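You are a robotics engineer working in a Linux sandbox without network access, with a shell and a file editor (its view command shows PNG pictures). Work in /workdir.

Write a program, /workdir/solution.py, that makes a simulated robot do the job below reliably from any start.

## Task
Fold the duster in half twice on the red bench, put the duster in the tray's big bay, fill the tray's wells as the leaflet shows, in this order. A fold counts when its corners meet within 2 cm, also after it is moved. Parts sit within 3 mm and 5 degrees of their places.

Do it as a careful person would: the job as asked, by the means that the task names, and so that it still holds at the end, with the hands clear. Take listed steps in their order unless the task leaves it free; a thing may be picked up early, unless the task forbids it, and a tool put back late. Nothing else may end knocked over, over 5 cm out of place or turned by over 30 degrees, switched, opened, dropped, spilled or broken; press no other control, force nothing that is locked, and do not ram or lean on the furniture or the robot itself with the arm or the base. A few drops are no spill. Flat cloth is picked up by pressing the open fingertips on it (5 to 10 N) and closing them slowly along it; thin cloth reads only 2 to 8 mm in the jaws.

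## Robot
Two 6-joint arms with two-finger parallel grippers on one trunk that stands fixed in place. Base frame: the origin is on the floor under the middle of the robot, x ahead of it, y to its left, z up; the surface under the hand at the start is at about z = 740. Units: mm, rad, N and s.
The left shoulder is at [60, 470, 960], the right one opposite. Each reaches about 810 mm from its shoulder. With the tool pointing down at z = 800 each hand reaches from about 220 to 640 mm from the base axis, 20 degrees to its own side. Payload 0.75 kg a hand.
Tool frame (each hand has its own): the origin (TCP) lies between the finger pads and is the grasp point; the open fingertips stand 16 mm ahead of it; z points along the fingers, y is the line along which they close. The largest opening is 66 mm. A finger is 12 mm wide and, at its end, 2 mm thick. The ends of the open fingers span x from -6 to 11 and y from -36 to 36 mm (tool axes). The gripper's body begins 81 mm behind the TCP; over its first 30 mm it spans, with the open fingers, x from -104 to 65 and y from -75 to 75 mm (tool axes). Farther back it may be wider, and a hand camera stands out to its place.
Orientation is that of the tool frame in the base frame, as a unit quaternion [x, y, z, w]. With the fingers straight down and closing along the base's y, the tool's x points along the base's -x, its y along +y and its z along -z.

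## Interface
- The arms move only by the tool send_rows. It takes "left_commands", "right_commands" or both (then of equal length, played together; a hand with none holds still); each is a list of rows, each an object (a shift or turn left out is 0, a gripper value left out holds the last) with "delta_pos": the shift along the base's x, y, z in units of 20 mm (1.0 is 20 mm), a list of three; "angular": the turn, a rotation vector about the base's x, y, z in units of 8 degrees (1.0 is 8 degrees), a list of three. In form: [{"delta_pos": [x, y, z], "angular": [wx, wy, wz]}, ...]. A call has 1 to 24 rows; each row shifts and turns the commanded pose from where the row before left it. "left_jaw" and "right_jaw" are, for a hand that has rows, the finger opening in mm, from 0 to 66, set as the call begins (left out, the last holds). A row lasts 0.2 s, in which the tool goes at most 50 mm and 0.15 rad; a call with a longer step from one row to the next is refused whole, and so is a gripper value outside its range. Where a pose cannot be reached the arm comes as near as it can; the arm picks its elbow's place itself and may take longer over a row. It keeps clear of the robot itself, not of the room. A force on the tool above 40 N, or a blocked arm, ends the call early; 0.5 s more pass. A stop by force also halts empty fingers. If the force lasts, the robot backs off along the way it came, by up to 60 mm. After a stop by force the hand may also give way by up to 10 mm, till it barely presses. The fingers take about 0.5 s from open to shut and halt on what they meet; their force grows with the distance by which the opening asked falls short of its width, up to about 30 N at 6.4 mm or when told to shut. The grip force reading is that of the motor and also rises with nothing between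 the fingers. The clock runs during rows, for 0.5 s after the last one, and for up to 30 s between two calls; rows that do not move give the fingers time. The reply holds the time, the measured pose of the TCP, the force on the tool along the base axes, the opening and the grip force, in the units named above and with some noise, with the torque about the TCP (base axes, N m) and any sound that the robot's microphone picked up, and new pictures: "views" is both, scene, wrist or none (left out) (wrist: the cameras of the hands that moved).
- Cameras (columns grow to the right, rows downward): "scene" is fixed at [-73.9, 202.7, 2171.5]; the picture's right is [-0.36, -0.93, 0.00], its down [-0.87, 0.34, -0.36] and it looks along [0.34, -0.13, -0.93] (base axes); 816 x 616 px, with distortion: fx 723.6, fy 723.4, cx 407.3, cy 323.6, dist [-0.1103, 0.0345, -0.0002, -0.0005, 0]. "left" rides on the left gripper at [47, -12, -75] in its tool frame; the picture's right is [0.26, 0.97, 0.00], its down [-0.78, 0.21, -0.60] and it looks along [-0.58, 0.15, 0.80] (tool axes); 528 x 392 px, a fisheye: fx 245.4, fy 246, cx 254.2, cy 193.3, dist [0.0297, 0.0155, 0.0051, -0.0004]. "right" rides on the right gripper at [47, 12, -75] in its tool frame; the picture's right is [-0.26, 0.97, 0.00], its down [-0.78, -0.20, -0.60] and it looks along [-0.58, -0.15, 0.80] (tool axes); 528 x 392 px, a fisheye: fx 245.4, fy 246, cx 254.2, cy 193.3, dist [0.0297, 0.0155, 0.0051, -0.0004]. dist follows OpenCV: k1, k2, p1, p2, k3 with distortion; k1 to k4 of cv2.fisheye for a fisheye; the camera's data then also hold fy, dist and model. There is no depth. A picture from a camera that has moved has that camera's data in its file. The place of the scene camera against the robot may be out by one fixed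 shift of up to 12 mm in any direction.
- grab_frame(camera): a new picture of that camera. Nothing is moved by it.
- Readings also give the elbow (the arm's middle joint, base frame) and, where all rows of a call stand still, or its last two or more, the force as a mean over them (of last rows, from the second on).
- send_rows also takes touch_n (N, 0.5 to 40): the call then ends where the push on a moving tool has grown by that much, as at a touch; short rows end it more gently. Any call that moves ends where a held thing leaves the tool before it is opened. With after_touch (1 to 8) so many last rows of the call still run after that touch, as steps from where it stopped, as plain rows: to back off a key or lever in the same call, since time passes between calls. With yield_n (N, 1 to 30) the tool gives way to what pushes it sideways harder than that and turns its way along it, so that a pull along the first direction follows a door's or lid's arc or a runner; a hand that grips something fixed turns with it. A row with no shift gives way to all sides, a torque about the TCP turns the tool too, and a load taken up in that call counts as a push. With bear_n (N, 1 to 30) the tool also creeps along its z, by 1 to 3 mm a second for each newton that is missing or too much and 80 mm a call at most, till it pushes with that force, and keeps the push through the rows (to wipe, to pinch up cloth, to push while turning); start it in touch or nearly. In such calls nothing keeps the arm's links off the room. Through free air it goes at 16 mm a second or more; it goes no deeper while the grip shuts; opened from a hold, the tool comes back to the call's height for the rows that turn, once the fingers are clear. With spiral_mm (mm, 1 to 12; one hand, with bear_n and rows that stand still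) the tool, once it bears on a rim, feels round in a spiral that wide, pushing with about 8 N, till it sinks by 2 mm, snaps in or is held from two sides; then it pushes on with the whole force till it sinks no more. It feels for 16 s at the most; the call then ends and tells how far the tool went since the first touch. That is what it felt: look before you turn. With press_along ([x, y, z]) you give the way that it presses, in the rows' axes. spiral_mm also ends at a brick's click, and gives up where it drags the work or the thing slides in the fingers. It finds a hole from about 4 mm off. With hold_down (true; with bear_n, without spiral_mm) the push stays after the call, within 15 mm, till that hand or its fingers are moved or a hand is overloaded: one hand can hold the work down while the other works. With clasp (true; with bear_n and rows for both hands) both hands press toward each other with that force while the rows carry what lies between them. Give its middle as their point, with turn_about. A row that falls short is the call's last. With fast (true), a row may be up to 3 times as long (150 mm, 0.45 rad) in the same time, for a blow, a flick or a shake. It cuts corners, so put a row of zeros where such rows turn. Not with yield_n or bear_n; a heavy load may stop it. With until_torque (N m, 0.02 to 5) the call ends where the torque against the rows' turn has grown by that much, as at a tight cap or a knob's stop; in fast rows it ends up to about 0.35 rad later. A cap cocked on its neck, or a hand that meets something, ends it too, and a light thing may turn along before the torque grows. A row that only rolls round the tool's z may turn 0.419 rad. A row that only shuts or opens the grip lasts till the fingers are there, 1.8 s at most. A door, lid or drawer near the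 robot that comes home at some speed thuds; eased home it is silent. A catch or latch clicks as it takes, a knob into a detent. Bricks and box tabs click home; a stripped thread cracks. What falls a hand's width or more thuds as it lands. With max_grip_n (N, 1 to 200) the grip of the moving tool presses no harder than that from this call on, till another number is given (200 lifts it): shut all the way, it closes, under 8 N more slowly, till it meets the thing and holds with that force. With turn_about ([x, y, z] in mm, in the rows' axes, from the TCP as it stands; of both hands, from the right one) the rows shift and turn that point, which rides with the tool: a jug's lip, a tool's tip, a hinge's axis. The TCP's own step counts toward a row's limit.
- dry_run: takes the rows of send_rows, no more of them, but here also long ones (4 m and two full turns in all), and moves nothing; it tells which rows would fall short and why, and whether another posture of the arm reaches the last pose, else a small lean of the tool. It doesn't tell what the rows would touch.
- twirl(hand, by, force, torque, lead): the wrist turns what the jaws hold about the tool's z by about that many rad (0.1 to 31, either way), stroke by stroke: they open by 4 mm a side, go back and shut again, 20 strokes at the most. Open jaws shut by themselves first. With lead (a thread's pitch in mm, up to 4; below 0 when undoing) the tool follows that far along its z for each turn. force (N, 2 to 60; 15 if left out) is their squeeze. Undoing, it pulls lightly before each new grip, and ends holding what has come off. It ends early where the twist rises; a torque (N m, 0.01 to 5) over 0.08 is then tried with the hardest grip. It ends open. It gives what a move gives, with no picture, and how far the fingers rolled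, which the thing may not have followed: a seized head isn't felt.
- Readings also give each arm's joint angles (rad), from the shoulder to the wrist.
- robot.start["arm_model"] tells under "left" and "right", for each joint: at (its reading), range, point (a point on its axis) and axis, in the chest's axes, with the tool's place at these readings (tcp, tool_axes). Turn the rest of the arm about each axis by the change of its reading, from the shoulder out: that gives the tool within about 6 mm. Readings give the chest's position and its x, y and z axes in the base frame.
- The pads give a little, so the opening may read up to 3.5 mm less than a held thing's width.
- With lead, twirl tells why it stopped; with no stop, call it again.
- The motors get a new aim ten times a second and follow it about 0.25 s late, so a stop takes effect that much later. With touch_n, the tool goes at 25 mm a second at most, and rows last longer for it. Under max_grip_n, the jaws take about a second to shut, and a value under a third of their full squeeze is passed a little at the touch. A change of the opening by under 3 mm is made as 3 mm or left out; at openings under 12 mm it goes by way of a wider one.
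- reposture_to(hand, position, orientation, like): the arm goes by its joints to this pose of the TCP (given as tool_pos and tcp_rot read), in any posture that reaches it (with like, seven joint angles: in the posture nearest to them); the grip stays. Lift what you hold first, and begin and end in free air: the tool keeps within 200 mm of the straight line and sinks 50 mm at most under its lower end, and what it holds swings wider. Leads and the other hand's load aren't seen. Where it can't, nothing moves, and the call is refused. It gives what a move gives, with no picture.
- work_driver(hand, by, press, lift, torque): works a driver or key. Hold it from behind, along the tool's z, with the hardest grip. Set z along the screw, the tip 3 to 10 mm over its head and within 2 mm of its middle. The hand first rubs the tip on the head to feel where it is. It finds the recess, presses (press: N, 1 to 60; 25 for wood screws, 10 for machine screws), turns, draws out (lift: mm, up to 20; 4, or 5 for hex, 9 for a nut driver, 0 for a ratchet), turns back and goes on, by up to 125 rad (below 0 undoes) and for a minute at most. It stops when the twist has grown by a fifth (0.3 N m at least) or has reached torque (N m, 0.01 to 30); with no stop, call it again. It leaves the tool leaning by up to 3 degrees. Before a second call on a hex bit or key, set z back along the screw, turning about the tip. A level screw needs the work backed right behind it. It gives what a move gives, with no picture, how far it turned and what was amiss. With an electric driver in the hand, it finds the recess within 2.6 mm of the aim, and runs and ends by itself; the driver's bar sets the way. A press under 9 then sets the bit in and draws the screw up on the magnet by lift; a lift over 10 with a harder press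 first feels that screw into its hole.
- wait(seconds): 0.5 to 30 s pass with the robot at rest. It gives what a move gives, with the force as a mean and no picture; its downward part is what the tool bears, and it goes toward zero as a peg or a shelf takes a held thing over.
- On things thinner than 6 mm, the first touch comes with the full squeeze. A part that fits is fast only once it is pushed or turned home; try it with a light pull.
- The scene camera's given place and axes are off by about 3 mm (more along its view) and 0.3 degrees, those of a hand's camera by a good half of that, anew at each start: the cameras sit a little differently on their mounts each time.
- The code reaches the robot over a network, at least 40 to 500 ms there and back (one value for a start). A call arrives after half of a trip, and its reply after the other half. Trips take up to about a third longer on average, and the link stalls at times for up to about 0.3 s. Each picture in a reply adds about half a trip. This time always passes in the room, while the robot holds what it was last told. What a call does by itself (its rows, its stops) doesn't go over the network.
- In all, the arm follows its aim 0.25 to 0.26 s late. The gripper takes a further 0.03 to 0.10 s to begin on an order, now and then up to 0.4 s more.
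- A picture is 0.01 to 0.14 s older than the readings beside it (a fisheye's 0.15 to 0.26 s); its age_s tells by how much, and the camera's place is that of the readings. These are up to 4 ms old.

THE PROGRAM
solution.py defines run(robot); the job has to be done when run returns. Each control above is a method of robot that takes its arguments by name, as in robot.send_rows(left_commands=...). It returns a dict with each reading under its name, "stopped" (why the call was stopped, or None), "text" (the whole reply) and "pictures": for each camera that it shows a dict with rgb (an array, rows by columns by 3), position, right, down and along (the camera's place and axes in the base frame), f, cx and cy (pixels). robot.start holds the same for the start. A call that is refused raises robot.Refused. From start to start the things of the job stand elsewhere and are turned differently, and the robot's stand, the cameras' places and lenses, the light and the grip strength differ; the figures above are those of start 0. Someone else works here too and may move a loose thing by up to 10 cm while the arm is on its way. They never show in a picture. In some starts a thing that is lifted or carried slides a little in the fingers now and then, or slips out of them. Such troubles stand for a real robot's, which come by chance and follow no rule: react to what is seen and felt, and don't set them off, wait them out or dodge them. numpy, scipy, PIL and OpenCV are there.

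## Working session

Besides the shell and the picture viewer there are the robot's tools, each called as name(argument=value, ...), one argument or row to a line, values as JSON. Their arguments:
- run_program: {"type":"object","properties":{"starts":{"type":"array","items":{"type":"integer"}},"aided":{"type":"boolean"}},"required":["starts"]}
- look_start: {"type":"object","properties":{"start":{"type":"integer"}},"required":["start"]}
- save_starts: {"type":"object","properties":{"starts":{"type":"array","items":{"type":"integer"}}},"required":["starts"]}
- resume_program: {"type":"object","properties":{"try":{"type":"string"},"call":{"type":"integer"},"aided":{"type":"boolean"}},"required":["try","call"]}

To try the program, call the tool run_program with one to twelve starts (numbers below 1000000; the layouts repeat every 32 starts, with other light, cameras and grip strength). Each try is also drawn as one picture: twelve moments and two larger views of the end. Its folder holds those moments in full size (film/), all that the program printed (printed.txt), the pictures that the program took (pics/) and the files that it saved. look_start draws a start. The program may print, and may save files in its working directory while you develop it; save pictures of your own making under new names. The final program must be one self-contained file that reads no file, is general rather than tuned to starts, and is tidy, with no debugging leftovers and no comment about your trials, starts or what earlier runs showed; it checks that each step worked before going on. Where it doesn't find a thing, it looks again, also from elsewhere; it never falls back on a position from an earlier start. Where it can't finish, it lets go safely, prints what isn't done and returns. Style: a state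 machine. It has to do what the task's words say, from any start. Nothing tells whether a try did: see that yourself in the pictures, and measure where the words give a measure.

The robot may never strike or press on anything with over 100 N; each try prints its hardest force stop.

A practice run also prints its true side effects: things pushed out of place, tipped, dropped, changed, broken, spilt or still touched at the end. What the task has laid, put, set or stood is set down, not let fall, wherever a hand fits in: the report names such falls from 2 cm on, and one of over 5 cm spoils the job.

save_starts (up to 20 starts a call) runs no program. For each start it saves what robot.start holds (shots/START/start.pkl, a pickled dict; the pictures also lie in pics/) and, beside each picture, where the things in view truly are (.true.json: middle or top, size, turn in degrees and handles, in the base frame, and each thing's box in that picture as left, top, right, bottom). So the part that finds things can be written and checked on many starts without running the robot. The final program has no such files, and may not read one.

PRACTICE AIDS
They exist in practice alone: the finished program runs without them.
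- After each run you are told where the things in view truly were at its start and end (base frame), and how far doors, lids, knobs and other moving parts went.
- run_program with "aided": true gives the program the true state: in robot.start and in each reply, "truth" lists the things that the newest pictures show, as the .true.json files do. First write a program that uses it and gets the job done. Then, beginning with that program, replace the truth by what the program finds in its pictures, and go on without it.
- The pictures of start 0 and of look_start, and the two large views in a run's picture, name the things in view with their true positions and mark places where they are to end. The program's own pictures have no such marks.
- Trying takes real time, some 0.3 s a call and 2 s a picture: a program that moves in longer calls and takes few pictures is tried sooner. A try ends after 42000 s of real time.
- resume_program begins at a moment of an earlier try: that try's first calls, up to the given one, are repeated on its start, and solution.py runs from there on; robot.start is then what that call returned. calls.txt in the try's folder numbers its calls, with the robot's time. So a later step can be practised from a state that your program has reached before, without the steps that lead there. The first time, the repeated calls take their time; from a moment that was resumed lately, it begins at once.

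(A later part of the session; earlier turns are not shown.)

```bash
cd /workdir/dev && cat src/60_job.py && cat exp30.py exp25.py build.sh
```

```text
# ---------------------------------------------------------------- keeping track

def look_at_wells(rig, site):
    """A view from the right hand, by which the tray's place is measured anew."""
    view = rig.look(rig.right)
    site.tray, _ = tray_in_view(site, view, site.parts.values(), reaches=(16, 10, 6, 4, 2))
    site.parts.update({name: seated(site, name) for name in site.filled})
    return view


def follow_tray(rig, site):
    """Look whether the tray has been moved, and if so measure its new place."""
    place = find_tray([rig.overview()])
    if place is not None:
        place[2] = site.tray[2] + wrap(place[2] - site.tray[2], np.pi)
    dbg("tray check", place is not None and (place - site.tray) * [1, 1, 57.3])
    if place is None or norm(place[:2] - site.tray[:2]) < 9 and abs(place[2] - site.tray[2]) < 3 * DEG:
        return
    site.tray = place
    for spot in ((-110, 200, 930), (-190, 40, 920)):
        pose = rig.right.gazing(site.on_tray(*spot), site.on_tray(-100, 0))
        if pose:
            travel(rig, {rig.right: pose}, jaws={rig.right: OPEN})
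            look_at_wells(rig, site)


def look_round(rig, site, turned):
    """Views of the whole bench; turned asks for other viewpoints than the usual ones."""
    views = []
    for x, y, yaw in ((360, 200, -25), (480, 300, 0), (330, 470, 10)):
        poses = {arm: arm.eased(np.array([x + 40 * turned, arm.side * y, 980.0 - 40 * turned]),
                                arm.side * (yaw - 50 * turned) * DEG) for arm in rig.arms}
        travel(rig, poses, jaws=dict.fromkeys(poses, OPEN))
        views += [rig.look(arm) for arm in rig.arms]
    travel(rig, {arm: arm.rest for arm in rig.arms})
    return views + [rig.overview()]


def bench_spots(site, ys):
    return Grid((site.front + 55, 760), ys, 20).points(BENCH_Z).reshape(-1, 3)


def in_the_way(site, outline, point, margin=0.0):
    """Whether a part that stands here could be swept by the duster or the hands that hold it."""
    x, y = point[:2] - margin
    return (x < site.hem + 345 and y < site.lane + 260
            or x < site.hem + 200 and y < site.strip_y + DUSTER / 2 + 80
            or norm((outline.points - point)[:, :2]).min() < 80 + margin)


def side_spots(site, outline, part):
    """Places to the left of the duster's way for a part; those that are packed last go farthest."""
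    wish = part.foot[0], 340 if part.shape.round else 470
    return sorted((spot for spot in bench_spots(site, (100, site.bench[1] + 605))
                   if not in_the_way(site, outline, spot, 15) and 250 < norm(spot[:2] - LEFT_SHOULDER) < 660),
                  key=lambda spot: norm(spot[:2] - wish))


def middle_spots(rig, site):
    """Places where the right hand can take a part upright, the best for both hands first."""
    return sorted((spot for spot in bench_spots(site, (-240, 60)) if rig.right.slack(spot + UP * 55, DOWN) > 0.08),
                  key=lambda spot: norm(spot[:2] - [370, -20]))


def free_hands(rig, site):
    """Set down whatever the hands hold, and draw them back."""
    for arm in rig.arms:
        if arm.held and arm.gap > 10:
            try:
                stand_part(rig, site, arm, arm.held,
                           sorted(bench_spots(site, (-200, 500)), key=lambda spot: norm(spot - arm.p)))
            except Trouble:
                if arm.held:
                    rig.move({arm: [(at_height(arm.p, BENCH_Z + 25), arm.axes)]}, speed=25, touch_n=12)
                    let_go(rig, arm, arm.held.carried(arm.aim), 14)
        arm.held = None
    put_down_duster(rig, site)


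# ---------------------------------------------------------------- the state machine

class Job:
    """Each state is a method that does one step, checks it and names the next state."""

    # state: how often it may be tried (for each part), and the state that follows a Trouble
    STATES = {
        "survey": (2, "survey"),
        "find_parts": (10, "find_parts"),
        "read_duster": (60, "read_duster"),
        "clear_lane": (5, "find_parts"),
        "shake_out": (18, "read_duster"),
        "spread": (18, "read_duster"),
        "fold_once": (18, "read_duster"),
        "check_strip": (18, "read_duster"),
        "fold_again": (12, "read_duster"),
        "smooth": (12, "check_packet"),
        "check_packet": (12, "read_duster"),
        "stow": (6, "check_bay"),
        "check_bay": (8, "read_duster"),
        "next_part": (30, "next_part"),
        "hand_over": (8, "find_parts"),
        "seat": (6, "check_wells"),
        "check_wells": (8, "check_wells"),
    }

    def __init__(self, robot):
        self.rig = Rig(robot)
        self.site = None
        self.views = []
        self.outline = None
        self.name = None        # the part in hand
        self.setbacks = 0       # since the duster was last shaken out or folded
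        self.balked = False     # whether a fold has been tried on it as it lies
        self.stowed = False
        self.tries = collections.Counter()

    def tried(self, state):
        return self.tries[state, self.name]

    def urgency(self, part):
        """The order in which parts are cleared away: those that have given trouble come last."""
        return self.tries["clear_lane", part.name], part.shape.round, -part.foot[1]

    def closed_corner(self):
        """The corner of the twice folded duster in which its creases meet."""
        return max(self.outline.corners(), key=lambda corner: corner.point @ [1, -1, 0])

    def survey(self):
        self.site, self.views = survey(self.rig)
        return "find_parts"

    def find_parts(self):
        site = self.site
        follow_tray(self.rig, site)
        wanted = [name for name in WELLS if name not in site.filled]
        for turned in (False, True):
            views, self.views = self.views or look_round(self.rig, site, turned), []
            for name in wanted:
                last = site.parts.pop(name, None)
                part = find_part(name, views, site, near=last and last.middle)
                if part:
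                    site.parts[name] = part
            wanted = [name for name in wanted if name not in site.parts]
            if not wanted:
                break
        self.name = None
        return "next_part" if self.stowed else "read_duster"

    def read_duster(self):
        self.outline = see_duster(self.rig, self.site)
        return self.duster_step()

    def duster_step(self):
        site = self.site
        self.name = next((part.name for part in sorted(site.parts.values(), key=self.urgency)
                          if in_the_way(site, self.outline, part.middle)
                          and plan_grasp(self.rig.left, site, part, to_seat=False)), None)
        if self.name:
            return "clear_lane"
        if self.setbacks > 5:
            return "shake_out"
        return "fold_once" if is_spread(self.outline) and not self.balked else "spread"

    def clear_lane(self):
        rig, site = self.rig, self.site
        stand_part(rig, site, rig.left, take_part(rig, site, rig.left, self.name, to_seat=False),
                   side_spots(site, self.outline, site.parts[self.name]))
        state = self.duster_step()
        return state if state == "clear_lane" else "read_duster"

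    def spread(self):
        self.setbacks, self.balked = self.setbacks + 1, False
        hold = take_side(self.rig, self.site, self.outline, self.tried("spread") - 1)
        if not hold:
            return "shake_out"
        lay_flat(hold)
        return "read_duster"

    def shake_out(self):
        self.setbacks, self.balked = 0, False
        lay_flat(shake_out(self.rig, self.site, self.outline, self.tried("shake_out") - 1))
        return "read_duster"

    def fold_once(self):
        self.setbacks, self.balked = self.setbacks + 1, True
        corners = see_near_corners(self.rig, self.site, self.outline)
        if not are_sharp(corners):
            return "spread"
        fold_once(self.rig, self.site, corners)
        self.setbacks = 0
        return "check_strip"

    def check_strip(self):
        self.outline = see_duster(self.rig, self.site)
        return "fold_again" if is_folded(self.outline, 1) else self.duster_step()

    def fold_again(self):
        corners = see_near_corners(self.rig, self.site, self.outline)
        if not are_sharp(corners, 12):
            return "spread"
        fold_again(self.rig, self.site, corners)
        return "smooth"

    def smooth(self):
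        self.outline = see_duster(self.rig, self.site)
        if not is_folded(self.outline, 2):
            return self.duster_step()
        frame = self.outline.frame()
        smooth(self.rig, self.site, frame[0], unit(frame[2] - frame[0]))
        return "check_packet"

    def check_packet(self):
        self.outline = see_duster(self.rig, self.site)
        return "stow" if is_folded(self.outline, 2) else self.duster_step()

    def stow(self):
        rig, site = self.rig, self.site
        follow_tray(rig, site)
        stow(rig, site, self.closed_corner())
        return "check_bay"

    def check_bay(self):
        site = self.site
        self.outline = see_duster(self.rig, site, site.on_tray(*BIG_BAY[:2]), TRAY_FLOOR_Z + 6)
        beyond = outside_by(to_local(site.tray, self.outline.points), *BIG_BAY).max()
        dbg("bay", beyond)
        if max(self.outline.box()) > DUSTER / 2 + 45:
            return "read_duster"
        self.stowed = beyond < 8
        return "next_part" if self.stowed else "stow"

    def next_part(self):
        site = self.site
        self.name = next((name for name in WELLS if name not in site.filled), None)
        if self.name is None:
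            return "check_wells"
        if self.name not in site.parts:
            return "find_parts"
        part = site.parts[self.name]
        ready = part.lean < 10 * DEG and plan_grasp(self.rig.right, site, part, to_seat=True)
        return "seat" if ready else "hand_over"

    def hand_over(self):
        """Stand the part where the right hand, which alone reaches the wells, can take it upright."""
        rig, site = self.rig, self.site
        part = site.parts[self.name]
        arms = sorted(rig.arms, key=lambda arm: -arm.side * part.middle[1])
        arm = next((arm for arm in arms if plan_grasp(arm, site, part, to_seat=False)), arms[0])
        travel(rig, {rig.other(arm): rig.other(arm).rest})
        stand_part(rig, site, arm, take_part(rig, site, arm, self.name, to_seat=False), middle_spots(rig, site))
        return "next_part"

    def seat(self):
        rig, site = self.rig, self.site
        travel(rig, {rig.left: rig.left.rest})
        follow_tray(rig, site)
        seat_part(rig, site, rig.right, take_part(rig, site, rig.right, self.name, to_seat=True))
        if not sits_in_well(site, self.name, [look_at_wells(rig, site)]):
            raise Trouble(f"the {self.name} does not sit in its well")
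        site.filled.append(self.name)
        return "next_part"

    def check_wells(self):
        rig, site, views = self.rig, self.site, []
        follow_tray(rig, site)
        for spot in ((-170, 150, 900), (-170, -110, 900)):
            pose = rig.right.gazing(site.on_tray(*spot), site.on_tray(-110, 0), below=8 * DEG)
            if pose:
                travel(rig, {rig.right: pose}, jaws={rig.right: OPEN})
                views.append(look_at_wells(rig, site))
        site.filled = [name for name in WELLS if sits_in_well(site, name, views)]
        return "done" if len(site.filled) == len(WELLS) else "find_parts"

    def undone(self):
        filled = self.site.filled if self.site else []
        return (([] if self.stowed else ["the duster is not folded and in the big bay"])
                + [f"the {name} is not in its well" for name in WELLS if name not in filled])

    def make_safe(self):
        try:
            if self.site:
                free_hands(self.rig, self.site)
        except (Trouble, self.rig.robot.Refused) as trouble:
            print(f"freeing the hands: {trouble}")

    def work(self):
        state = "survey"
        while state != "done":
            limit, fallback = self.STATES[state]
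            self.tries[state, self.name] += 1
            if self.tried(state) > limit:
                break
            keep("state", state, self.name)
            try:
                state = getattr(self, state)()
            except (Trouble, self.rig.robot.Refused) as trouble:
                print(f"{state}: {trouble}")
                self.make_safe()
                state = fallback
        self.make_safe()
        print("Not done: " + "; ".join(self.undone()) if self.undone() else "The kit is packed.")


def run(robot):
    Job(robot).work()

def nudge(rig,site,K,inward,gap,push):
    arm=rig.left
    ch=pinch_poses(arm,site,K+inward*(gap/2-7),heading(inward)+np.pi/2,gap,lambda y,p:6*abs(wrap(y-heading(inward)-np.pi/2,np.pi)))
    if not ch: return dbg('no nudge')
    p,ax=ch[0][1];pose=p+UP*2,turn(leaning(heading(inward),4*DEG))@ax
    travel(rig,{arm:shifted(pose,UP*30)},jaws={arm:gap});press(rig,{arm:pose});rig.look(arm)
    for k,lead in ((.5,4),(1,0)):
        rig.move({arm:[shifted(arm.aim,inward*((push+7)/4+lead))]},jaws={arm:gap-(push+7)*k},free=False,rest=2)
    rig.look(arm);rec('pushed')
    rig.move({arm:[shifted(pose,inward*(push+7)/2+UP*50)]},speed=50)
class Job3(Job):
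    def peek(s,tag,**k):
        g=s.rig;F=s.F;L=g.left;d=unit(F[2]-F[0])
        travel(g,{L:L.eased(F[0]+d*25+UP*75,heading(d),tip=TIP)},jaws={L:OPEN})
        c=CloseLook(g.look(L),s.site,F[0],unit(F[[3,1]]-F[0]));rec(tag,F=F,tip=c.point,**k);return c.point
    def fold_again(s):
        global LET_GO_HEIGHT
        LET_GO_HEIGHT=int(RNG.choice([9,15]))
        return Job.fold_again(s)
    def wipe(s,K,d):
        g=s.rig
        try: smooth(g,s.site,K,d)
        except Trouble as e: dbg('PRINT',e)
        travel(g,{g.right:g.right.rest})
    def smooth(s):
        s.outline=see_duster(s.rig,s.site)
        if max(s.outline.box())>215: return s.duster_step()
        s.F=F=s.outline.frame();K=s.peek('F2',box=np.array(s.outline.box()));a,b=unit(F[[3,1]]-F[0]);d=unit(a+b)
        s.wipe(K,d);K=s.peek('W0')
        for n,v in enumerate(RNG.permutation(3)[:2]):
            if n: s.wipe(K,d);K=s.peek('W1')
            if v==2: nudge(s.rig,s.site,K,d,66,26)
            else:
                gap,push=((56,14),(66,22))[v]
                nudge(s.rig,s.site,K+a*14,b,gap,push);nudge(s.rig,s.site,K+b*(10+push/2),a,gap,push)
            K=s.peek('N%d'%v)
        s.outline=see_duster(s.rig,s.site);rec('seen',box=np.array(s.outline.box()))
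        return 'stow'
    def check_bay(s):
        Job.check_bay(s);rec('near');return 'done'
    def read_duster(s): return 'done' if s.rig.robot.tt>LIMIT else Job.read_duster(s)
LIMIT=650
def run(robot):
    global RNG
    RNG=np.random.default_rng(int(abs(robot.start['left_tool_pos'][0])*1000+robot.start['right_tool_pos'][2]*10))
    Job3(robot).work()

class Job2(Job):
    def peek(s):
        g=s.rig;F=s.outline.frame();L=g.left
        for yaw,h,t,d in ((-45,60,0,25),(-90,12,30,-45)):
            p=L.eased(F[0]+along(yaw*DEG)*d+UP*h+[25*(t>0),0,0],yaw*DEG,leaning(yaw*DEG,t*DEG),tip=TIP,most=0)
            if p and room(p,OPEN,s.site.blocks())>5: travel(g,{L:p});g.look(L);keep('peek',F)
        travel(g,{L:L.rest})
    def stow(s):
        s.peek()
        if s.rig.robot.tt<LIMIT and s.tried('fold_again')<3: return s.duster_step()
        return Job.stow(s)
    def read_duster(s): return 'done' if s.rig.robot.tt>LIMIT+400 else Job.read_duster(s)
    def next_part(s): return 'done' if s.rig.robot.tt>LIMIT+900 else Job.next_part(s)
LIMIT=300
def run(robot): Job2(robot).work()
#!/bin/bash
# build.sh [experiment.py]  -> dev build ; build.sh final -> clean build
cd /workdir/dev
python3 - "$@" <<'P'
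import sys,glob,re
src='\n\n'.join(open(f).read().rstrip('\n')+'\n' for f in sorted(glob.glob('src/*.py')))
open('sol.py','w').write(src+'\ndef dbg(*a):\n    if VERBOSE: print(*a)\nVERBOSE=False\ndef keep(*a): pass\n')
if sys.argv[1:]==['final']:
    src=''.join(l for l in src.splitlines(True) if not re.match(r'\s*(dbg|keep)\(',l))
    open('../solution.py','w').write(src)
elif sys.argv[1:]:
    open('../solution.py','w').write(src+open('devtail.py').read()+''.join(open(f).read() for f in sys.argv[1:])+'\nrun=_wrap(run)\n')
P
```

```bash
cd /workdir/dev && cat src/00_head.py src/43_pinch.py src/40_cloth.py; cat q6.py devtail.py
```

```text
"""Pack the wood care kit: spread and fold the duster, stow it, then fill the tray's wells.

Lengths are in mm and angles in rad. Places are given in the base frame; each arm is
calibrated against the bench and the tray, so that its true pose is known.
"""
import collections
import copy
import itertools
from dataclasses import dataclass

import cv2
import numpy as np
from scipy import ndimage
from scipy.optimize import least_squares
from scipy.spatial.transform import Rotation

BENCH_Z = 740.0
BENCH_SIZE = (700.0, 1300.0)
TRAY_SIZE = (356.0, 232.0)
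TRAY_RIM_Z = BENCH_Z + 32
TRAY_PLATE_Z = BENCH_Z + 24
TRAY_FLOOR_Z = BENCH_Z + 8
BIG_BAY = (63.0, 0.0, 214.0, 216.0)     # middle and size in the tray's frame
WELL_BAY = (-111.0, 0.0, 118.0, 216.0)

# The leaflet's plan in the order of its steps: middle and size of each part's well.
WELLS = {
    "beeswax tin": (-80.0, 0.0, 50.0),
    "soap bottle": (-80.0, -68.0, 38.0),
    "oil bottle": (-80.0, 68.0, 38.0),
    "cork rubber": (-145.0, -66.0, 32.0, 48.0),
    "cream filler stick": (-145.0, -6.0, 20.0, 20.0),
    "red filler stick": (-145.0, 37.0, 20.0, 20.0),
    "black filler stick": (-145.0, 80.0, 20.0, 20.0),
}

HANDS = ("left", "right")
LEFT_SHOULDER = np.array([60.0, 470.0])
OPEN = 66.0
TIP = 16.0
UP = np.array([0.0, 0.0, 1.0])
DOWN = np.diag([-1.0, 1.0, -1.0])
DEG = np.pi / 180


class Trouble(Exception):
    """A step could not be carried out."""
# ---------------------------------------------------------------- holding the duster

CORNER_GAP = 44.0       # openings that gather a corner, an edge and the twice folded duster
EDGE_GAP = 34.0
PACKET_GAP = 50.0
HEM_GAP, HEM_BITE = 30.0, 29.0          # the opening at a hem, and how much of it is over the cloth
SCOOP_GAP, SCOOP_BITE = 42.0, 32.0      # the same for two plies
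CORNER_DEPTH = 0.45     # how far inside a corner the fingertips meet, as a share of the opening
EMPTY_GAP = 0.6         # shut jaws read less with nothing between them
LOOSE_GAP = 5.5         # two plies that read more let the inner one slide out
PRESS_N = 8.5           # as read, with the joints' friction
HANDS_APART = 18.0


def tip_of(arm):
    return arm.p + arm.axes[:, 2] * TIP


def press(rig, poses):
    """Press fingertips on the bench in these poses (arm -> pose), keeping the jaws level."""
    def aim(arm, force):
        q = arm.as_read(*poses[arm])[2]
        p, axes = arm.offset(*poses[arm], q, -arm.give(q, HAND_LENGTH + TIP) * force)
        return p, turn(along(yaw_of(axes)) * rolls[arm]) @ axes

    forces, rolls = dict.fromkeys(poses, 7.0), dict.fromkeys(poses, 0.0)
    for _ in range(5):
        rig.move({arm: [aim(arm, force)] for arm, force in forces.items()}, speed=50, free=False, rest=2)
        dbg("   press", [(a.name[0], round(a.force[2]), round(a.axes[2, 1] / DEG, 1), round(tip_of(a)[2], 1)) for a in forces])
        askew = {arm: arm.axes[2, 1] - poses[arm][1][2, 1] for arm in forces}
        forces = {arm: force + 3 * (arm.force[2] < PRESS_N) for arm, force in forces.items()
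                  if arm.force[2] < PRESS_N or abs(askew[arm]) > 0.45 * DEG}
        for arm in forces:
            rolls[arm] -= 0.8 * askew[arm]
        if not forces:
            return


def pinch_poses(arm, site, point, ridge, gap, price=lambda yaw, pitch: 0.0):
    """(cost, pose) of the poses whose open fingertips both touch the bench at a point, the best
    first: upright, and shutting across the heading ridge."""
    found, point = [], at_height(point, BENCH_Z + 1)
    point[2] += site.floor(point) - BENCH_Z
    for yaw, pitch in itertools.product(ridge + np.arange(0, 360, 12) * DEG,
                                        np.arange(-28, 50, 7) * DEG):
        cost = 2 * wrap(yaw - ridge, np.pi) ** 2 + 0.5 * abs(pitch) + price(yaw, pitch)
        pose = pitched(point, yaw, pitch, TIP)
        if cost < 6 and room(pose, gap, site.blocks()) > 5 and arm.reaches(*pose):
            found.append((cost + 8 * max(0, 0.12 - arm.slack(*pose)), pose))
    return sorted(found, key=lambda choice: choice[0])


def check_holding(arms):
    for arm in arms:
        if arm.gap < EMPTY_GAP:
            raise Trouble(f"the {arm.name} hand does not hold the duster")


def hover(rig, site, poses):
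    """Bring open hands over their poses; gives the duster's outline as each of them sees it."""
    above = {arm: aloft(arm, shifted(pose, UP * 12 - pose[1][:, 2] * 38), 0) for arm, pose in poses.items()}
    if len(poses) == 2 and norm(poses[rig.left][0] - poses[rig.right][0]) < 200:
        travel(rig, {rig.right: above[rig.right]})
    travel(rig, above, jaws=dict.fromkeys(poses, OPEN))
    outlines = {arm: Outline([rig.look(arm)], site, site.floor(p) + CLOTH_Z - BENCH_Z)
                for arm, (p, _) in poses.items()}
    for arm, (p, axes) in poses.items():
        if not outlines[arm].covers(p + axes[:, 2] * TIP + BALL * 14).any():
            raise Trouble("the duster is not where it was")
    return outlines


def pinch(rig, poses, gap, rise=20.0):
    """Press the fingertips on the cloth, shut them along it and raise it a little."""
    rig.move({arm: [shifted(pose, UP * 18)] for arm, pose in poses.items()},
             jaws=dict.fromkeys(poses, gap))
    press(rig, poses)
    dbg("   pressed", [(a.name[0], round(yaw_of(a.axes) / DEG), round(norm(tilt_of(a.axes)) / DEG), a.p - p[0], a.force.round(), rig.look(a) and "") for a, p in poses.items()])
    rig.grip(dict.fromkeys(poses, 0), rows=6, max_grip_n=40)
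    rig.move({arm: [shifted(pose, UP * rise)] for arm, pose in poses.items()}, speed=60)
    dbg("   pinched", [arm.gap for arm in poses], [tip_of(arm) for arm in poses])


def corner_poses(arm, site, corner, gap, backward=1.5):
    """The pinch_poses at a corner, with a price on those whose camera faces off the duster."""
    return pinch_poses(arm, site, corner.point + corner.inward * gap * CORNER_DEPTH,
                       heading(corner.inward), gap,
                       lambda yaw, pitch: backward * (along(yaw) @ corner.inward < 0.2))


def pinch_corner(rig, site, arm, corner, gap, backward=1.5):
    """Pinch a corner, keeping off the other hand. Gives the hand's heading less that of the
    corner's diagonal."""
    other = rig.other(arm)
    pose = next((pose for _, pose in corner_poses(arm, site, corner, gap, backward)
                 if all(apart({arm: shifted(pose, UP * rise), other: other.aim}, OPEN) > HANDS_APART
                        for rise in (0, 50, 100))), None)
    if pose is None:
        raise Trouble(f"the {arm.name} hand can't get at the duster's corner")
    seen = hover(rig, site, {arm: pose})[arm].corner_near(corner.point, corner.inward, 30) or corner
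    dbg("   close look", arm.name, seen.point - corner.point, round(seen.angle / DEG))
    pinch(rig, {arm: shifted(pose, at_height(seen.point - corner.point, 0))}, gap)
    check_holding([arm])
    return wrap(yaw_of(pose[1]) - heading(seen.inward))


@dataclass
class Edge:
    """A place on the duster's outline."""
    point: np.ndarray
    inward: np.ndarray

    def poses(self, arm, site, inset, gap, price):
        return pinch_poses(arm, site, self.point + self.inward * inset, heading(self.inward), gap, price)


def facing(direction, weight, best_pitch=0.0):
    """A price on the poses whose camera faces otherwise."""
    return lambda yaw, pitch: weight * abs(wrap(yaw - heading(direction))) + abs(pitch - best_pitch)


def best_pair(choices, gap=OPEN):
    """The cost and the poses of the best two choices (arm -> pinch_poses) that leave each other room."""
    pairs = itertools.product(*(own[:30] for own in choices.values()))
    for pair in sorted(pairs, key=lambda pair: sum(cost ** 2 for cost, _ in pair)):
        poses = {arm: pose for arm, (_, pose) in zip(choices, pair)}
        if apart(poses, gap) > 10:
            return sum(cost for cost, _ in pair), poses
    return np.inf, None


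def plan_edges(site, edges, inset, weight):
    """The best_pair for pinching two edges (arm -> Edge) that face each other."""
    return best_pair({arm: edge.poses(arm, site, inset, EDGE_GAP, facing(edge.inward, weight))
                      for arm, edge in edges.items()})


def find_edges(rig, site, edges, poses):
    """The poses, shifted as far as a close look shows their edges to be off."""
    if not poses:
        raise Trouble("the hands can't get at the duster's edges")
    found = {}
    for arm, outline in hover(rig, site, poses).items():
        seen = outline.crossing(edges[arm].point, edges[arm].inward, 25)
        if seen is None:
            raise Trouble("the duster's edge is not where it should be")
        dbg("   edge", arm.name, seen - edges[arm].point)
        found[arm] = shifted(poses[arm], seen - edges[arm].point)
    return found


def release(rig, arms):
    rig.grip(dict.fromkeys(arms, 22), rows=4)
    rig.move({arm: [aloft(arm, shifted(arm.aim, UP * 25 - arm.aim[1][:, 2] * 35), 0)] for arm in arms},
             speed=80, rest=2)


def scoop(rig, poses, inward):
    """Take all plies at an edge: one finger pins them while the other pushes them up against it."""
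    poses = {arm: (p + UP, turn(leaning(heading(inward), 2.5 * DEG)) @ axes) for arm, (p, axes) in poses.items()}
    rig.move({arm: [shifted(pose, UP * 18)] for arm, pose in poses.items()}, jaws=dict.fromkeys(poses, SCOOP_GAP))
    press(rig, poses)
    dbg("   scoop", [(a.name[0], round(yaw_of(a.axes) / DEG), round(norm(tilt_of(a.axes)) / DEG), a.p - p[0], a.force.round(), rig.look(a) and "") for a, p in poses.items()])
    for gap, lead in zip(np.linspace(SCOOP_GAP, 0, 4)[1:], (4, 0, 0)):
        rig.move({arm: [shifted(arm.aim, inward * (SCOOP_GAP / 6 + lead))] for arm in poses},
                 jaws=dict.fromkeys(poses, gap), free=False, max_grip_n=40)
    rig.grip(dict.fromkeys(poses, 0), rows=4)
    for _ in range(3):
        loose = [arm for arm in poses if arm.gap > LOOSE_GAP]
        dbg("   squeeze", [arm.gap for arm in poses])
        if not loose:
            break
        rig.grip(dict.fromkeys(loose, 14))
        rig.grip(dict.fromkeys(loose, 0), rows=4, max_grip_n=200)
    rig.move({arm: [shifted(pose, inward * SCOOP_GAP / 2 + UP * 20)] for arm, pose in poses.items()}, speed=60)
    dbg("   scooped", [arm.gap for arm in poses], [tip_of(arm) for arm in poses])


class Hold:
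    """Both hands holding the duster along a line.

    The span is that line's length, and the yaws are the hands' headings when it runs along y.
    """

    def __init__(self, rig, site, span=None, yaws=None):
        self.rig, self.site = rig, site
        self.span = span or norm(self.line()) + 3
        self.yaws = yaws or {arm: yaw_of(arm.axes) - self.swing() for arm in rig.arms}
        self.last = {arm: arm.aim for arm in rig.arms}

    def line(self):
        return tip_of(self.rig.left) - tip_of(self.rig.right)

    def middle(self):
        return tip_of(self.rig.right) + self.line() / 2

    def swing(self):
        return wrap(heading(self.line()) - np.pi / 2)

    def at(self, x, y, height, swing=0.0, slack=0.0):
        """The next poses, with the line's middle this high over the bench."""
        half = along(swing + np.pi / 2) * (self.span - slack) / 2
        self.last = pair_poses({arm: np.array([x, y, BENCH_Z + height]) + half * arm.side for arm in self.yaws},
                               {arm: yaw + swing for arm, yaw in self.yaws.items()},
                               self.last, self.site.blocks() if height < 80 else self.site.fixtures())
        return self.last

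    def go(self, *steps, speed=100.0, rest=1):
        done = self.rig.move({arm: [step[arm] for step in steps] for arm in self.rig.arms},
                             speed, rest=rest)
        dbg("   go", [(a.gap, tip_of(a).round(), round(yaw_of(a.axes)/DEG), round(norm(tilt_of(a.axes))/DEG)) for a in self.rig.arms])
        check_holding(self.rig.arms)
        if not done:
            raise Trouble(f"the duster could not be moved: {self.rig.halt}")

    def lift(self, length, x, y):
        """Raise the line till this length hangs from it, turning it to run along y."""
        start, swing = self.middle() - UP * BENCH_Z, self.swing()
        end = np.array([x, y, length + 30])
        slack = max(self.span - norm(self.line()), 0)
        stages = [(0.35, 0.35, 0), (0.8, 0.75, 0)] + [
            (1, 1, turned) for turned in np.linspace(0, 1, 2 + int(abs(swing) / 0.35))[1:]]
        self.go(*(self.at(*(start + (end - start) * [share, share, rise]), swing * (1 - turned),
                          slack * (1 - turned)) for share, rise, turned in stages), speed=120)

    def draw_on(self, length, y, *route):
        """Let this length hang in front of the bench, then draw it on over the edge, which
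        smooths it, by a route of (x, height)."""
        before = self.site.front - 24
        self.go(self.at(before, y, length + 30), rest=3)
        self.go(*(self.at(x, y, height) for x, height in ((before, 75 + length / 2), *route)), speed=80)


def put_down_duster(rig, site):
    """Lay the duster on the bench, however the hands have it."""
    holding = [arm for arm in rig.arms if EMPTY_GAP <= arm.gap < 12]
    for arm in rig.arms:
        if arm not in holding and norm(arm.p - arm.rest[0]) > 30:
            rig.grip({arm: arm.gap + 14})
            rig.move({arm: [aloft(arm, shifted(arm.aim, -arm.aim[1][:, 2] * 20))]}, speed=90)
            travel(rig, {arm: arm.rest}, jaws={arm: OPEN})
    if not holding:
        return
    if max(tip_of(arm)[2] for arm in holding) > BENCH_Z + 60:
        x, spread = max(site.front, 270), 110 * (len(holding) - 1)
        rig.move({arm: [arm.eased(np.array([x + ahead, site.lane / 2 + arm.side * spread, BENCH_Z + height]),
                                  -arm.side * np.pi / 4, tip=TIP)
                        for ahead, height in ((70, 380), (100, 200), (250, 25))] for arm in holding},
                 speed=110)
    rig.grip(dict.fromkeys(holding, 30), rows=4)
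    travel(rig, {arm: arm.rest for arm in holding})
# ---------------------------------------------------------------- seeing the duster

DUSTER = 314.0
CLOTH_Z = BENCH_Z + 2
CLOTH_GRID = Grid((170, 860), (-560, 400), 1.5)


def largest_patch(mask):
    count, labels, stats, _ = cv2.connectedComponentsWithStats(mask.astype(np.uint8))
    return labels == 1 + np.argmax(stats[1:, cv2.CC_STAT_AREA]) if count > 1 else mask > 0


def cloth_pixels(view, site):
    """Where a picture shows the duster, and where the bare bench.

    Its sheen is as pale as the tray's wood, so pale pixels count only off the tray.
    """
    rgb = cv2.GaussianBlur(balanced(view), (0, 0), 0.8)
    red, yellow = hues(rgb)
    tint = (red > 0.02) & (red < 0.32) & (rgb[..., 0] > 32)
    sure = cv2.morphologyEx(np.uint8(tint & (yellow > 0.58)), cv2.MORPH_OPEN, disc(1))
    pale = np.uint8(tint & (yellow > 0.26) & (rgb[..., 0] > 90))
    blot_out(pale, view, to_world(site.tray, box_corners(
        *((-side / 2 - 4, side / 2 + 4) for side in TRAY_SIZE), (BENCH_Z, TRAY_RIM_Z + 3))))
    cloth = (cv2.dilate(sure, disc(1)) > 0) & (yellow > 0.45) | (cv2.erode(pale, disc(1)) > 0)
    return np.uint8(cloth), np.uint8(is_bench(rgb) & ~cloth)


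@dataclass
class Corner:
    point: np.ndarray
    angle: float
    sides: np.ndarray       # the two directions in which the outline leaves it
    index: int

    @property
    def inward(self):
        return unit(self.sides.sum(0))


class Outline:
    """The duster's outline on the bench, carved out of several views."""

    def __init__(self, views, site, z=CLOTH_Z):
        points = CLOTH_GRID.points(z)
        seen, cloth, bench = np.zeros((3,) + points.shape[:2])
        for view in views:
            layers = np.dstack([view.clear, *cloth_pixels(view, site)]) * view.clear[..., None]
            layers = view.sample(layers.astype(np.float32), points) > 0.5
            seen, cloth, bench = seen + layers[..., 0], cloth + layers[..., 1], bench + layers[..., 2]
        self.bare = (bench > 0).astype(np.uint8)
        mask = ((2 * cloth >= np.maximum(seen, 1)) & (bench == 0)
                & (outside_by(to_local(site.tray, points), *WELL_BAY) > 0)).astype(np.uint8)
        self.mask = ndimage.binary_fill_holes(
            largest_patch(cv2.morphologyEx(mask, cv2.MORPH_CLOSE, disc(2)))).astype(np.uint8)
        self.area = self.mask.sum() * CLOTH_GRID.step ** 2
        if self.area < 1000:
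            raise Trouble("the duster is not in view")
        cells = cv2.findContours(self.mask, cv2.RETR_EXTERNAL, cv2.CHAIN_APPROX_NONE)[0][0][:, 0]
        loop = ndimage.gaussian_filter1d(CLOTH_GRID.place(cells), 1.0, axis=0, mode="wrap")
        run = np.r_[0, np.cumsum(norm(np.diff(loop, axis=0)))]
        marks = np.arange(run[-1])
        self.points = np.c_[np.interp(marks, run, loop[:, 0]), np.interp(marks, run, loop[:, 1]),
                            np.full(len(marks), z)]
        self.middle = points[self.mask > 0].mean(0)

    def covers(self, points):
        return sample(self.mask, CLOTH_GRID.cell(np.atleast_2d(points)), cv2.INTER_NEAREST) > 0

    def stretch(self, start, end):
        return self.points[np.arange(start, end) % len(self.points)]

    def corners(self, widest=135 * DEG):
        """The convex corners, with their sides fitted as straight lines."""
        ahead, behind = (unit(np.roll(self.points, k, 0) - self.points) for k in (-18, 18))
        angles = np.arccos(np.clip((ahead * behind).sum(1), -1, 1))
        angles[~self.covers(self.points + unit(ahead + behind) * 6)] = np.pi
        found = []
        for i in np.flatnonzero((angles == ndimage.minimum_filter1d(angles, 31, mode="wrap"))
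                                & (angles < widest)):
            runs = self.stretch(i + 5, i + 32), self.stretch(i - 31, i - 4)[::-1]
            sides = unit([run[14:].mean(0) - run[:13].mean(0) for run in runs])
            angle = np.arccos(np.clip(sides[0] @ sides[1], -1, 1))
            found.append(Corner(self.points[i] - unit(sides.sum(0)) * 2.5, angle, sides, i))
        return found

    def is_free(self, corner):
        """Whether the bare bench shows round a corner, so that no shadow of the robot cuts it."""
        around = corner.point + 10 * np.array([-corner.inward, *-corner.sides])
        return self.shows_bench(around).sum() >= 2

    def corner_near(self, point, inward, within):
        """The free corner that faces this way and lies nearest to a point, or None."""
        corners = [corner for corner in self.corners() if self.is_free(corner)
                   and corner.inward @ inward > 0.6 and norm((corner.point - point)[:2]) < within]
        return min(corners, key=lambda corner: norm(corner.point - point), default=None)

    def crossing(self, point, inward, within):
        """Where a line through a point enters the outline from the bare bench, or None."""
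        line = point + np.arange(-within, within, 0.5)[:, None] * inward
        inside = sample(self.mask.astype(np.float32), CLOTH_GRID.cell(line)) > 0.5
        entries = line[1:][inside[1:] & ~inside[:-1]]
        return next((entry for entry in entries if self.shows_bench(entry - inward * 6)[0]), None)

    def shows_bench(self, points):
        return sample(self.bare, CLOTH_GRID.cell(np.atleast_2d(points)), cv2.INTER_NEAREST) > 0

    def box(self):
        """The short and the long side of the smallest rectangle round it."""
        return sorted(cv2.minAreaRect(np.float32(self.points[:, :2]))[1])

    def meeting(self, point, ways):
        """Where the two sides that leave a point these ways would meet if their corner were
        not turned over."""
        normals, levels = [], []
        for way in ways:
            marks = point + np.arange(25, 80, 3)[:, None] * unit(way)
            run = self.points[norm(self.points - marks[:, None]).argmin(1), :2]
            dx, dy, x, y = cv2.fitLine(np.float32(run), cv2.DIST_HUBER, 0, 0.01, 0.01)[:, 0]
            normals.append((dy, -dx))
            levels.append(dy * x - dx * y)
        return at_height(np.linalg.lstsq(normals, levels, rcond=None)[0], point[2])

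    def frame(self):
        """The meetings of its four sides: near left, near right, far right and far left."""
        box = np.c_[cv2.boxPoints(cv2.minAreaRect(np.float32(self.points[:, :2]))), [self.middle[2]] * 4]
        box = box[np.argsort([heading(corner - box.mean(0)) for corner in box])]
        box = np.roll(box, -np.argmin(unit(np.roll(box, -1, 0) - box)[:, 1]), 0)
        return np.array([self.meeting(box[i], box[[i - 1, i - 3]] - box[i]) for i in range(4)])


def is_spread(outline):
    """Whether it lies open, with a side toward the robot."""
    frame = outline.frame()
    sides = np.roll(frame, -1, 0) - frame
    return (outline.area > 0.62 * DUSTER ** 2 and abs(norm(sides[0]) - DUSTER + 5) < 15
            and abs(unit(sides[0])[0]) < 0.4 and abs(unit(sides[[1, 3]]) @ unit(sides[0])).max() < 0.25)


def is_folded(outline, times):
    """Whether its outline is that of a duster folded in half so many times."""
    excess = outline.box() - DUSTER / np.array([2, times])
    return outline.area > 0.88 * DUSTER ** 2 / 2 ** times and -12 < excess.min() and excess.max() < 28


def see_duster(rig, site, target=None, z=CLOTH_Z):
    """Look at the duster with both hands, then from above with the arms out of the way."""
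    target = np.array([site.front + 190, site.lane, z]) if target is None else target
    travel(rig, {arm: arm.gazing((min(target[0], 430), site.lane + arm.side * 210, 1080), target,
                                 below=14 * DEG) for arm in rig.arms},
           jaws=dict.fromkeys(rig.arms, OPEN))
    views = [rig.look(arm) for arm in rig.arms]
    travel(rig, {arm: arm.rest for arm in rig.arms})
    outline = Outline(views + [rig.overview()], site, z)
    dbg("see", outline.area / DUSTER ** 2, np.array(outline.box()), [(*k.point[:2].astype(int).tolist(), round(k.angle / DEG)) for k in outline.corners()])
    dbg("   frame", outline.frame()[:, :2].round().tolist())
    keep("outline", outline)
    return outline


class CloseLook:
    """A corner of the laid out duster, whose sides leave it about these ways, as the hand over it
    sees it: its tip, and how much of a square corner is missing there."""

    def __init__(self, view, site, guess, ways):
        points, inward = Outline([view], site).points, unit(ways.sum(0))
        points = points[norm(points - guess) < 65]
        if len(points) < 20:
            raise Trouble("the duster's corner is not where it should be")
        depth = points @ inward - (points @ inward).min()
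        self.ways = ways
        self.point = points[depth < 2].mean(0) - inward * 2
        self.blunt = np.ptp(points[depth < 7] @ np.cross(inward, UP)) / 2 - 7
        dbg("   near corner", self.point, self.point - guess, self.blunt)


def see_near_corners(rig, site, outline):
    frame = outline.frame()
    guesses = {rig.left: (frame[0], unit(frame[[3, 1]] - frame[0])),
               rig.right: (frame[1], unit(frame[[2, 0]] - frame[1]))}
    poses = {arm: arm.eased(point + ways.sum(0) * 18 + UP * 75, heading(ways.sum(0)), tip=TIP)
             for arm, (point, ways) in guesses.items()}
    if not all(poses.values()) or min(room(pose, OPEN, site.blocks()) for pose in poses.values()) < 5:
        raise Trouble("the hands can't get over the duster's corners")
    travel(rig, poses, jaws=dict.fromkeys(poses, OPEN))
    return {arm: CloseLook(rig.look(arm), site, *guess) for arm, guess in guesses.items()}


def are_sharp(corners, within=9.0):
    return max(corner.blunt for corner in corners.values()) < within


def edge_axes(corners):
    """The middle of the edge between two corners (left, right), and the directions along it to the
    left and across it."""
    left, right = (corner.point for corner in corners.values())
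    return (left + right) / 2, unit(left - right), np.cross(unit(left - right), UP)
from q3 import *
import time
for st,dx,dy,rot in ((22,0,0,0),(22,-8,12,4),(22,10,12,-4),(0,-8,-12,-4),(4,0,0,0),(9,0,0,0),(9,8,12,3)):
  g,site,d,T=setup(st);L,R=g.arms;ahead=along(rot*DEG);way=inward=np.cross(UP,ahead);K=np.array([site.hem+dx,site.strip_y-157+dy,742]);t=time.time()
  pts={L:K+ahead*34,R:K+ahead*143}
  _,poses=best_pair({a:pinch_poses(a,site,p+inward*11,heading(ahead),42,facing(ahead,8)) for a,p in pts.items()},42)
  D=lambda P:P and ' '.join('%d/%d>%d'%(yaw_of(p[1])/DEG,norm(tilt_of(p[1]))/DEG,heading(p[1][:,2])/DEG) for p in P.values())
  out=[D(poses)]
  if poses:
    for a in g.arms: a.p,a.axes=a.aim=shifted(poses[a],inward*21+UP*20)
    h=Hold(g,site,107);tail=K+way*150
    try:
      for s,z in ((130, 80), (183, 160), (145, 135), (105, 100), (68, 60),(-12,10)):
        P=h.at(*(tail+ahead*88-way*s)[:2],z,heading(way))
        if z in(160,60,10): out.append(D(P))
    except Trouble as e: out.append(f'FAIL {s} {z}')
  for a in (27,115):
    end=tail+ahead*a;back=heading(-way)
    _, poses = best_pair({L:[(c,p) for c,p in pinch_poses(L,site,end-way*78,back,24,facing(way,3,-24*DEG)) if room(shifted(p,way*95),24,site.blocks())>5],R:pinch_poses(R,site,end-way*138,back,14,facing(way,1,35*DEG))},24)
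    out.append(poses and (D(poses),round(apart(poses,24))))
  print(st,*out,round(time.time()-t,1),sep=' | ')


# ---- development only
import pickle as _pk, traceback as _tb, time as _time, base64 as _b64, zlib as _zl
_LOG=[];_TXT=open('log.txt','w');_STATE=[]
def dbg(*a):
    with np.printoptions(precision=1,suppress=True,linewidth=200):
        _TXT.write('[%d] '%(len(_LOG)-1)+' '.join(('%.2f'%x if isinstance(x,(float,np.floating)) else str(x)) for x in a)+'\n');_TXT.flush()
_print=print
def print(*a): dbg('PRINT',*a)
def _pack(r):
    r=dict(r);r.pop('text',None)
    r['pictures']={k:{**p,'rgb':cv2.imencode('.png',np.ascontiguousarray(p['rgb']))[1]} for k,p in r.get('pictures',{}).items()}
    return r
class _Rec:
    n=0;tt=0
    def __init__(s,robot):
        _Rec.me=s;s._r=robot;s.start=robot.start
        for c in ('left','right','scene'):
            if c not in s.start['pictures']: s.start['pictures'][c]=robot.grab_frame(camera=c)['pictures'][c];_Rec.n+=1
        s.Refused=robot.Refused;_LOG.append(('start',{},_pack(robot.start)));s.truth={};s._t(robot.start)
    def _t(s,r):
        t=r.get('truth') or []
        for x in (t['things'] if isinstance(t,dict) else t): s.truth[x['name']]=x
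    def __getattr__(s,n):
        def f(**k):
            r=getattr(s._r,n)(**k);_LOG.append((n,k,_pack(r)));s._t(r);s.last=r;s.tt=r.get('t',s.tt);_Rec.n+=1
            for l in r['text'].split('\n'):
                if l and not l.startswith(('t:','left_','right_','chest','picture','truth','taken')) and 'joints allow' not in l and 'stops so far' not in l: dbg('   >>',l[:250])
            return r
        return f
def _wrap(main):
    def run(robot):
        try: main(_Rec(robot))
        except Exception: dbg(_tb.format_exc());_print(_tb.format_exc()[-100:])
        pics=[p for l in _LOG for p in l[2]['pictures'].values()]
        for k in range(0,len(pics),40):
            _pk.dump([p['rgb'] for p in pics[k:k+40]],open('pics%d.pkl'%(k//40),'wb'))
        for k,p in enumerate(pics): p['rgb']=k
        _pk.dump((_LOG,_STATE),open('log.pkl','wb'))
    return run
def keep(*a):
    if a[0]=='rec': return rec(a[1],**a[2])
    if a[0] in('outline','truth'):
        d=_Rec.me.truth.get('duster');C=None
        if d:
            C=np.array(d['own_corners']);D=norm(C[:,None]-C)[np.triu_indices(4,1)]
            dbg('   TRUTH',a[1] if a[0]=='truth' else '',C.astype(int).tolist(),d.get('lies_open'),D[D<70].round(),{k:v for k,v in d.items() if k not in('name','centre','corners','top_z','own_corners','lies_open','box')} or '')
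        if a[0]=='outline': a=('outline',a[1].points,[(k.point,k.angle) for k in a[1].corners()],C)
    if a[0]=='off' and a[1] in _Rec.me.truth:
        T=_Rec.me.truth;t=T['wooden kit tray'];dbg('   TOFF',np.array(T[a[1]]['centre'])-t['centre']-[*WELLS[a[1]][:2],8+SHAPES[a[1]].height/2],t['yaw'])
    if a[0]=='state': dbg('STATE',*a[1:],'call',_Rec.n,'t',round(getattr(_Rec.me,'tt',0)))
    if a[0]=='part' and a[1] in _Rec.me.truth: t=_Rec.me.truth[a[1]];dbg('   TRUTH',t['centre'],t.get('yaw'),t.get('tilt'))
    _STATE.append((len(_LOG)-1,_Rec.n)+a)
def restore(rig,c):
    rig.scene_error=np.array(c[2])
    for a,e in zip(rig.arms,c[3:]): a.error=np.array(e);a.resync()
    return Site(np.array(c[0]),np.array(c[1]))
import json as _js
def TC(): return np.array(_Rec.me.truth['duster']['own_corners']) if 'duster' in _Rec.me.truth else np.zeros((4,3))
def rec(tag,**k): dbg('REC',_js.dumps(dict(tag=tag,C=TC().round(1).tolist(),**{a:(np.round(b,1).tolist() if isinstance(b,np.ndarray) else b) for a,b in k.items()})))
```

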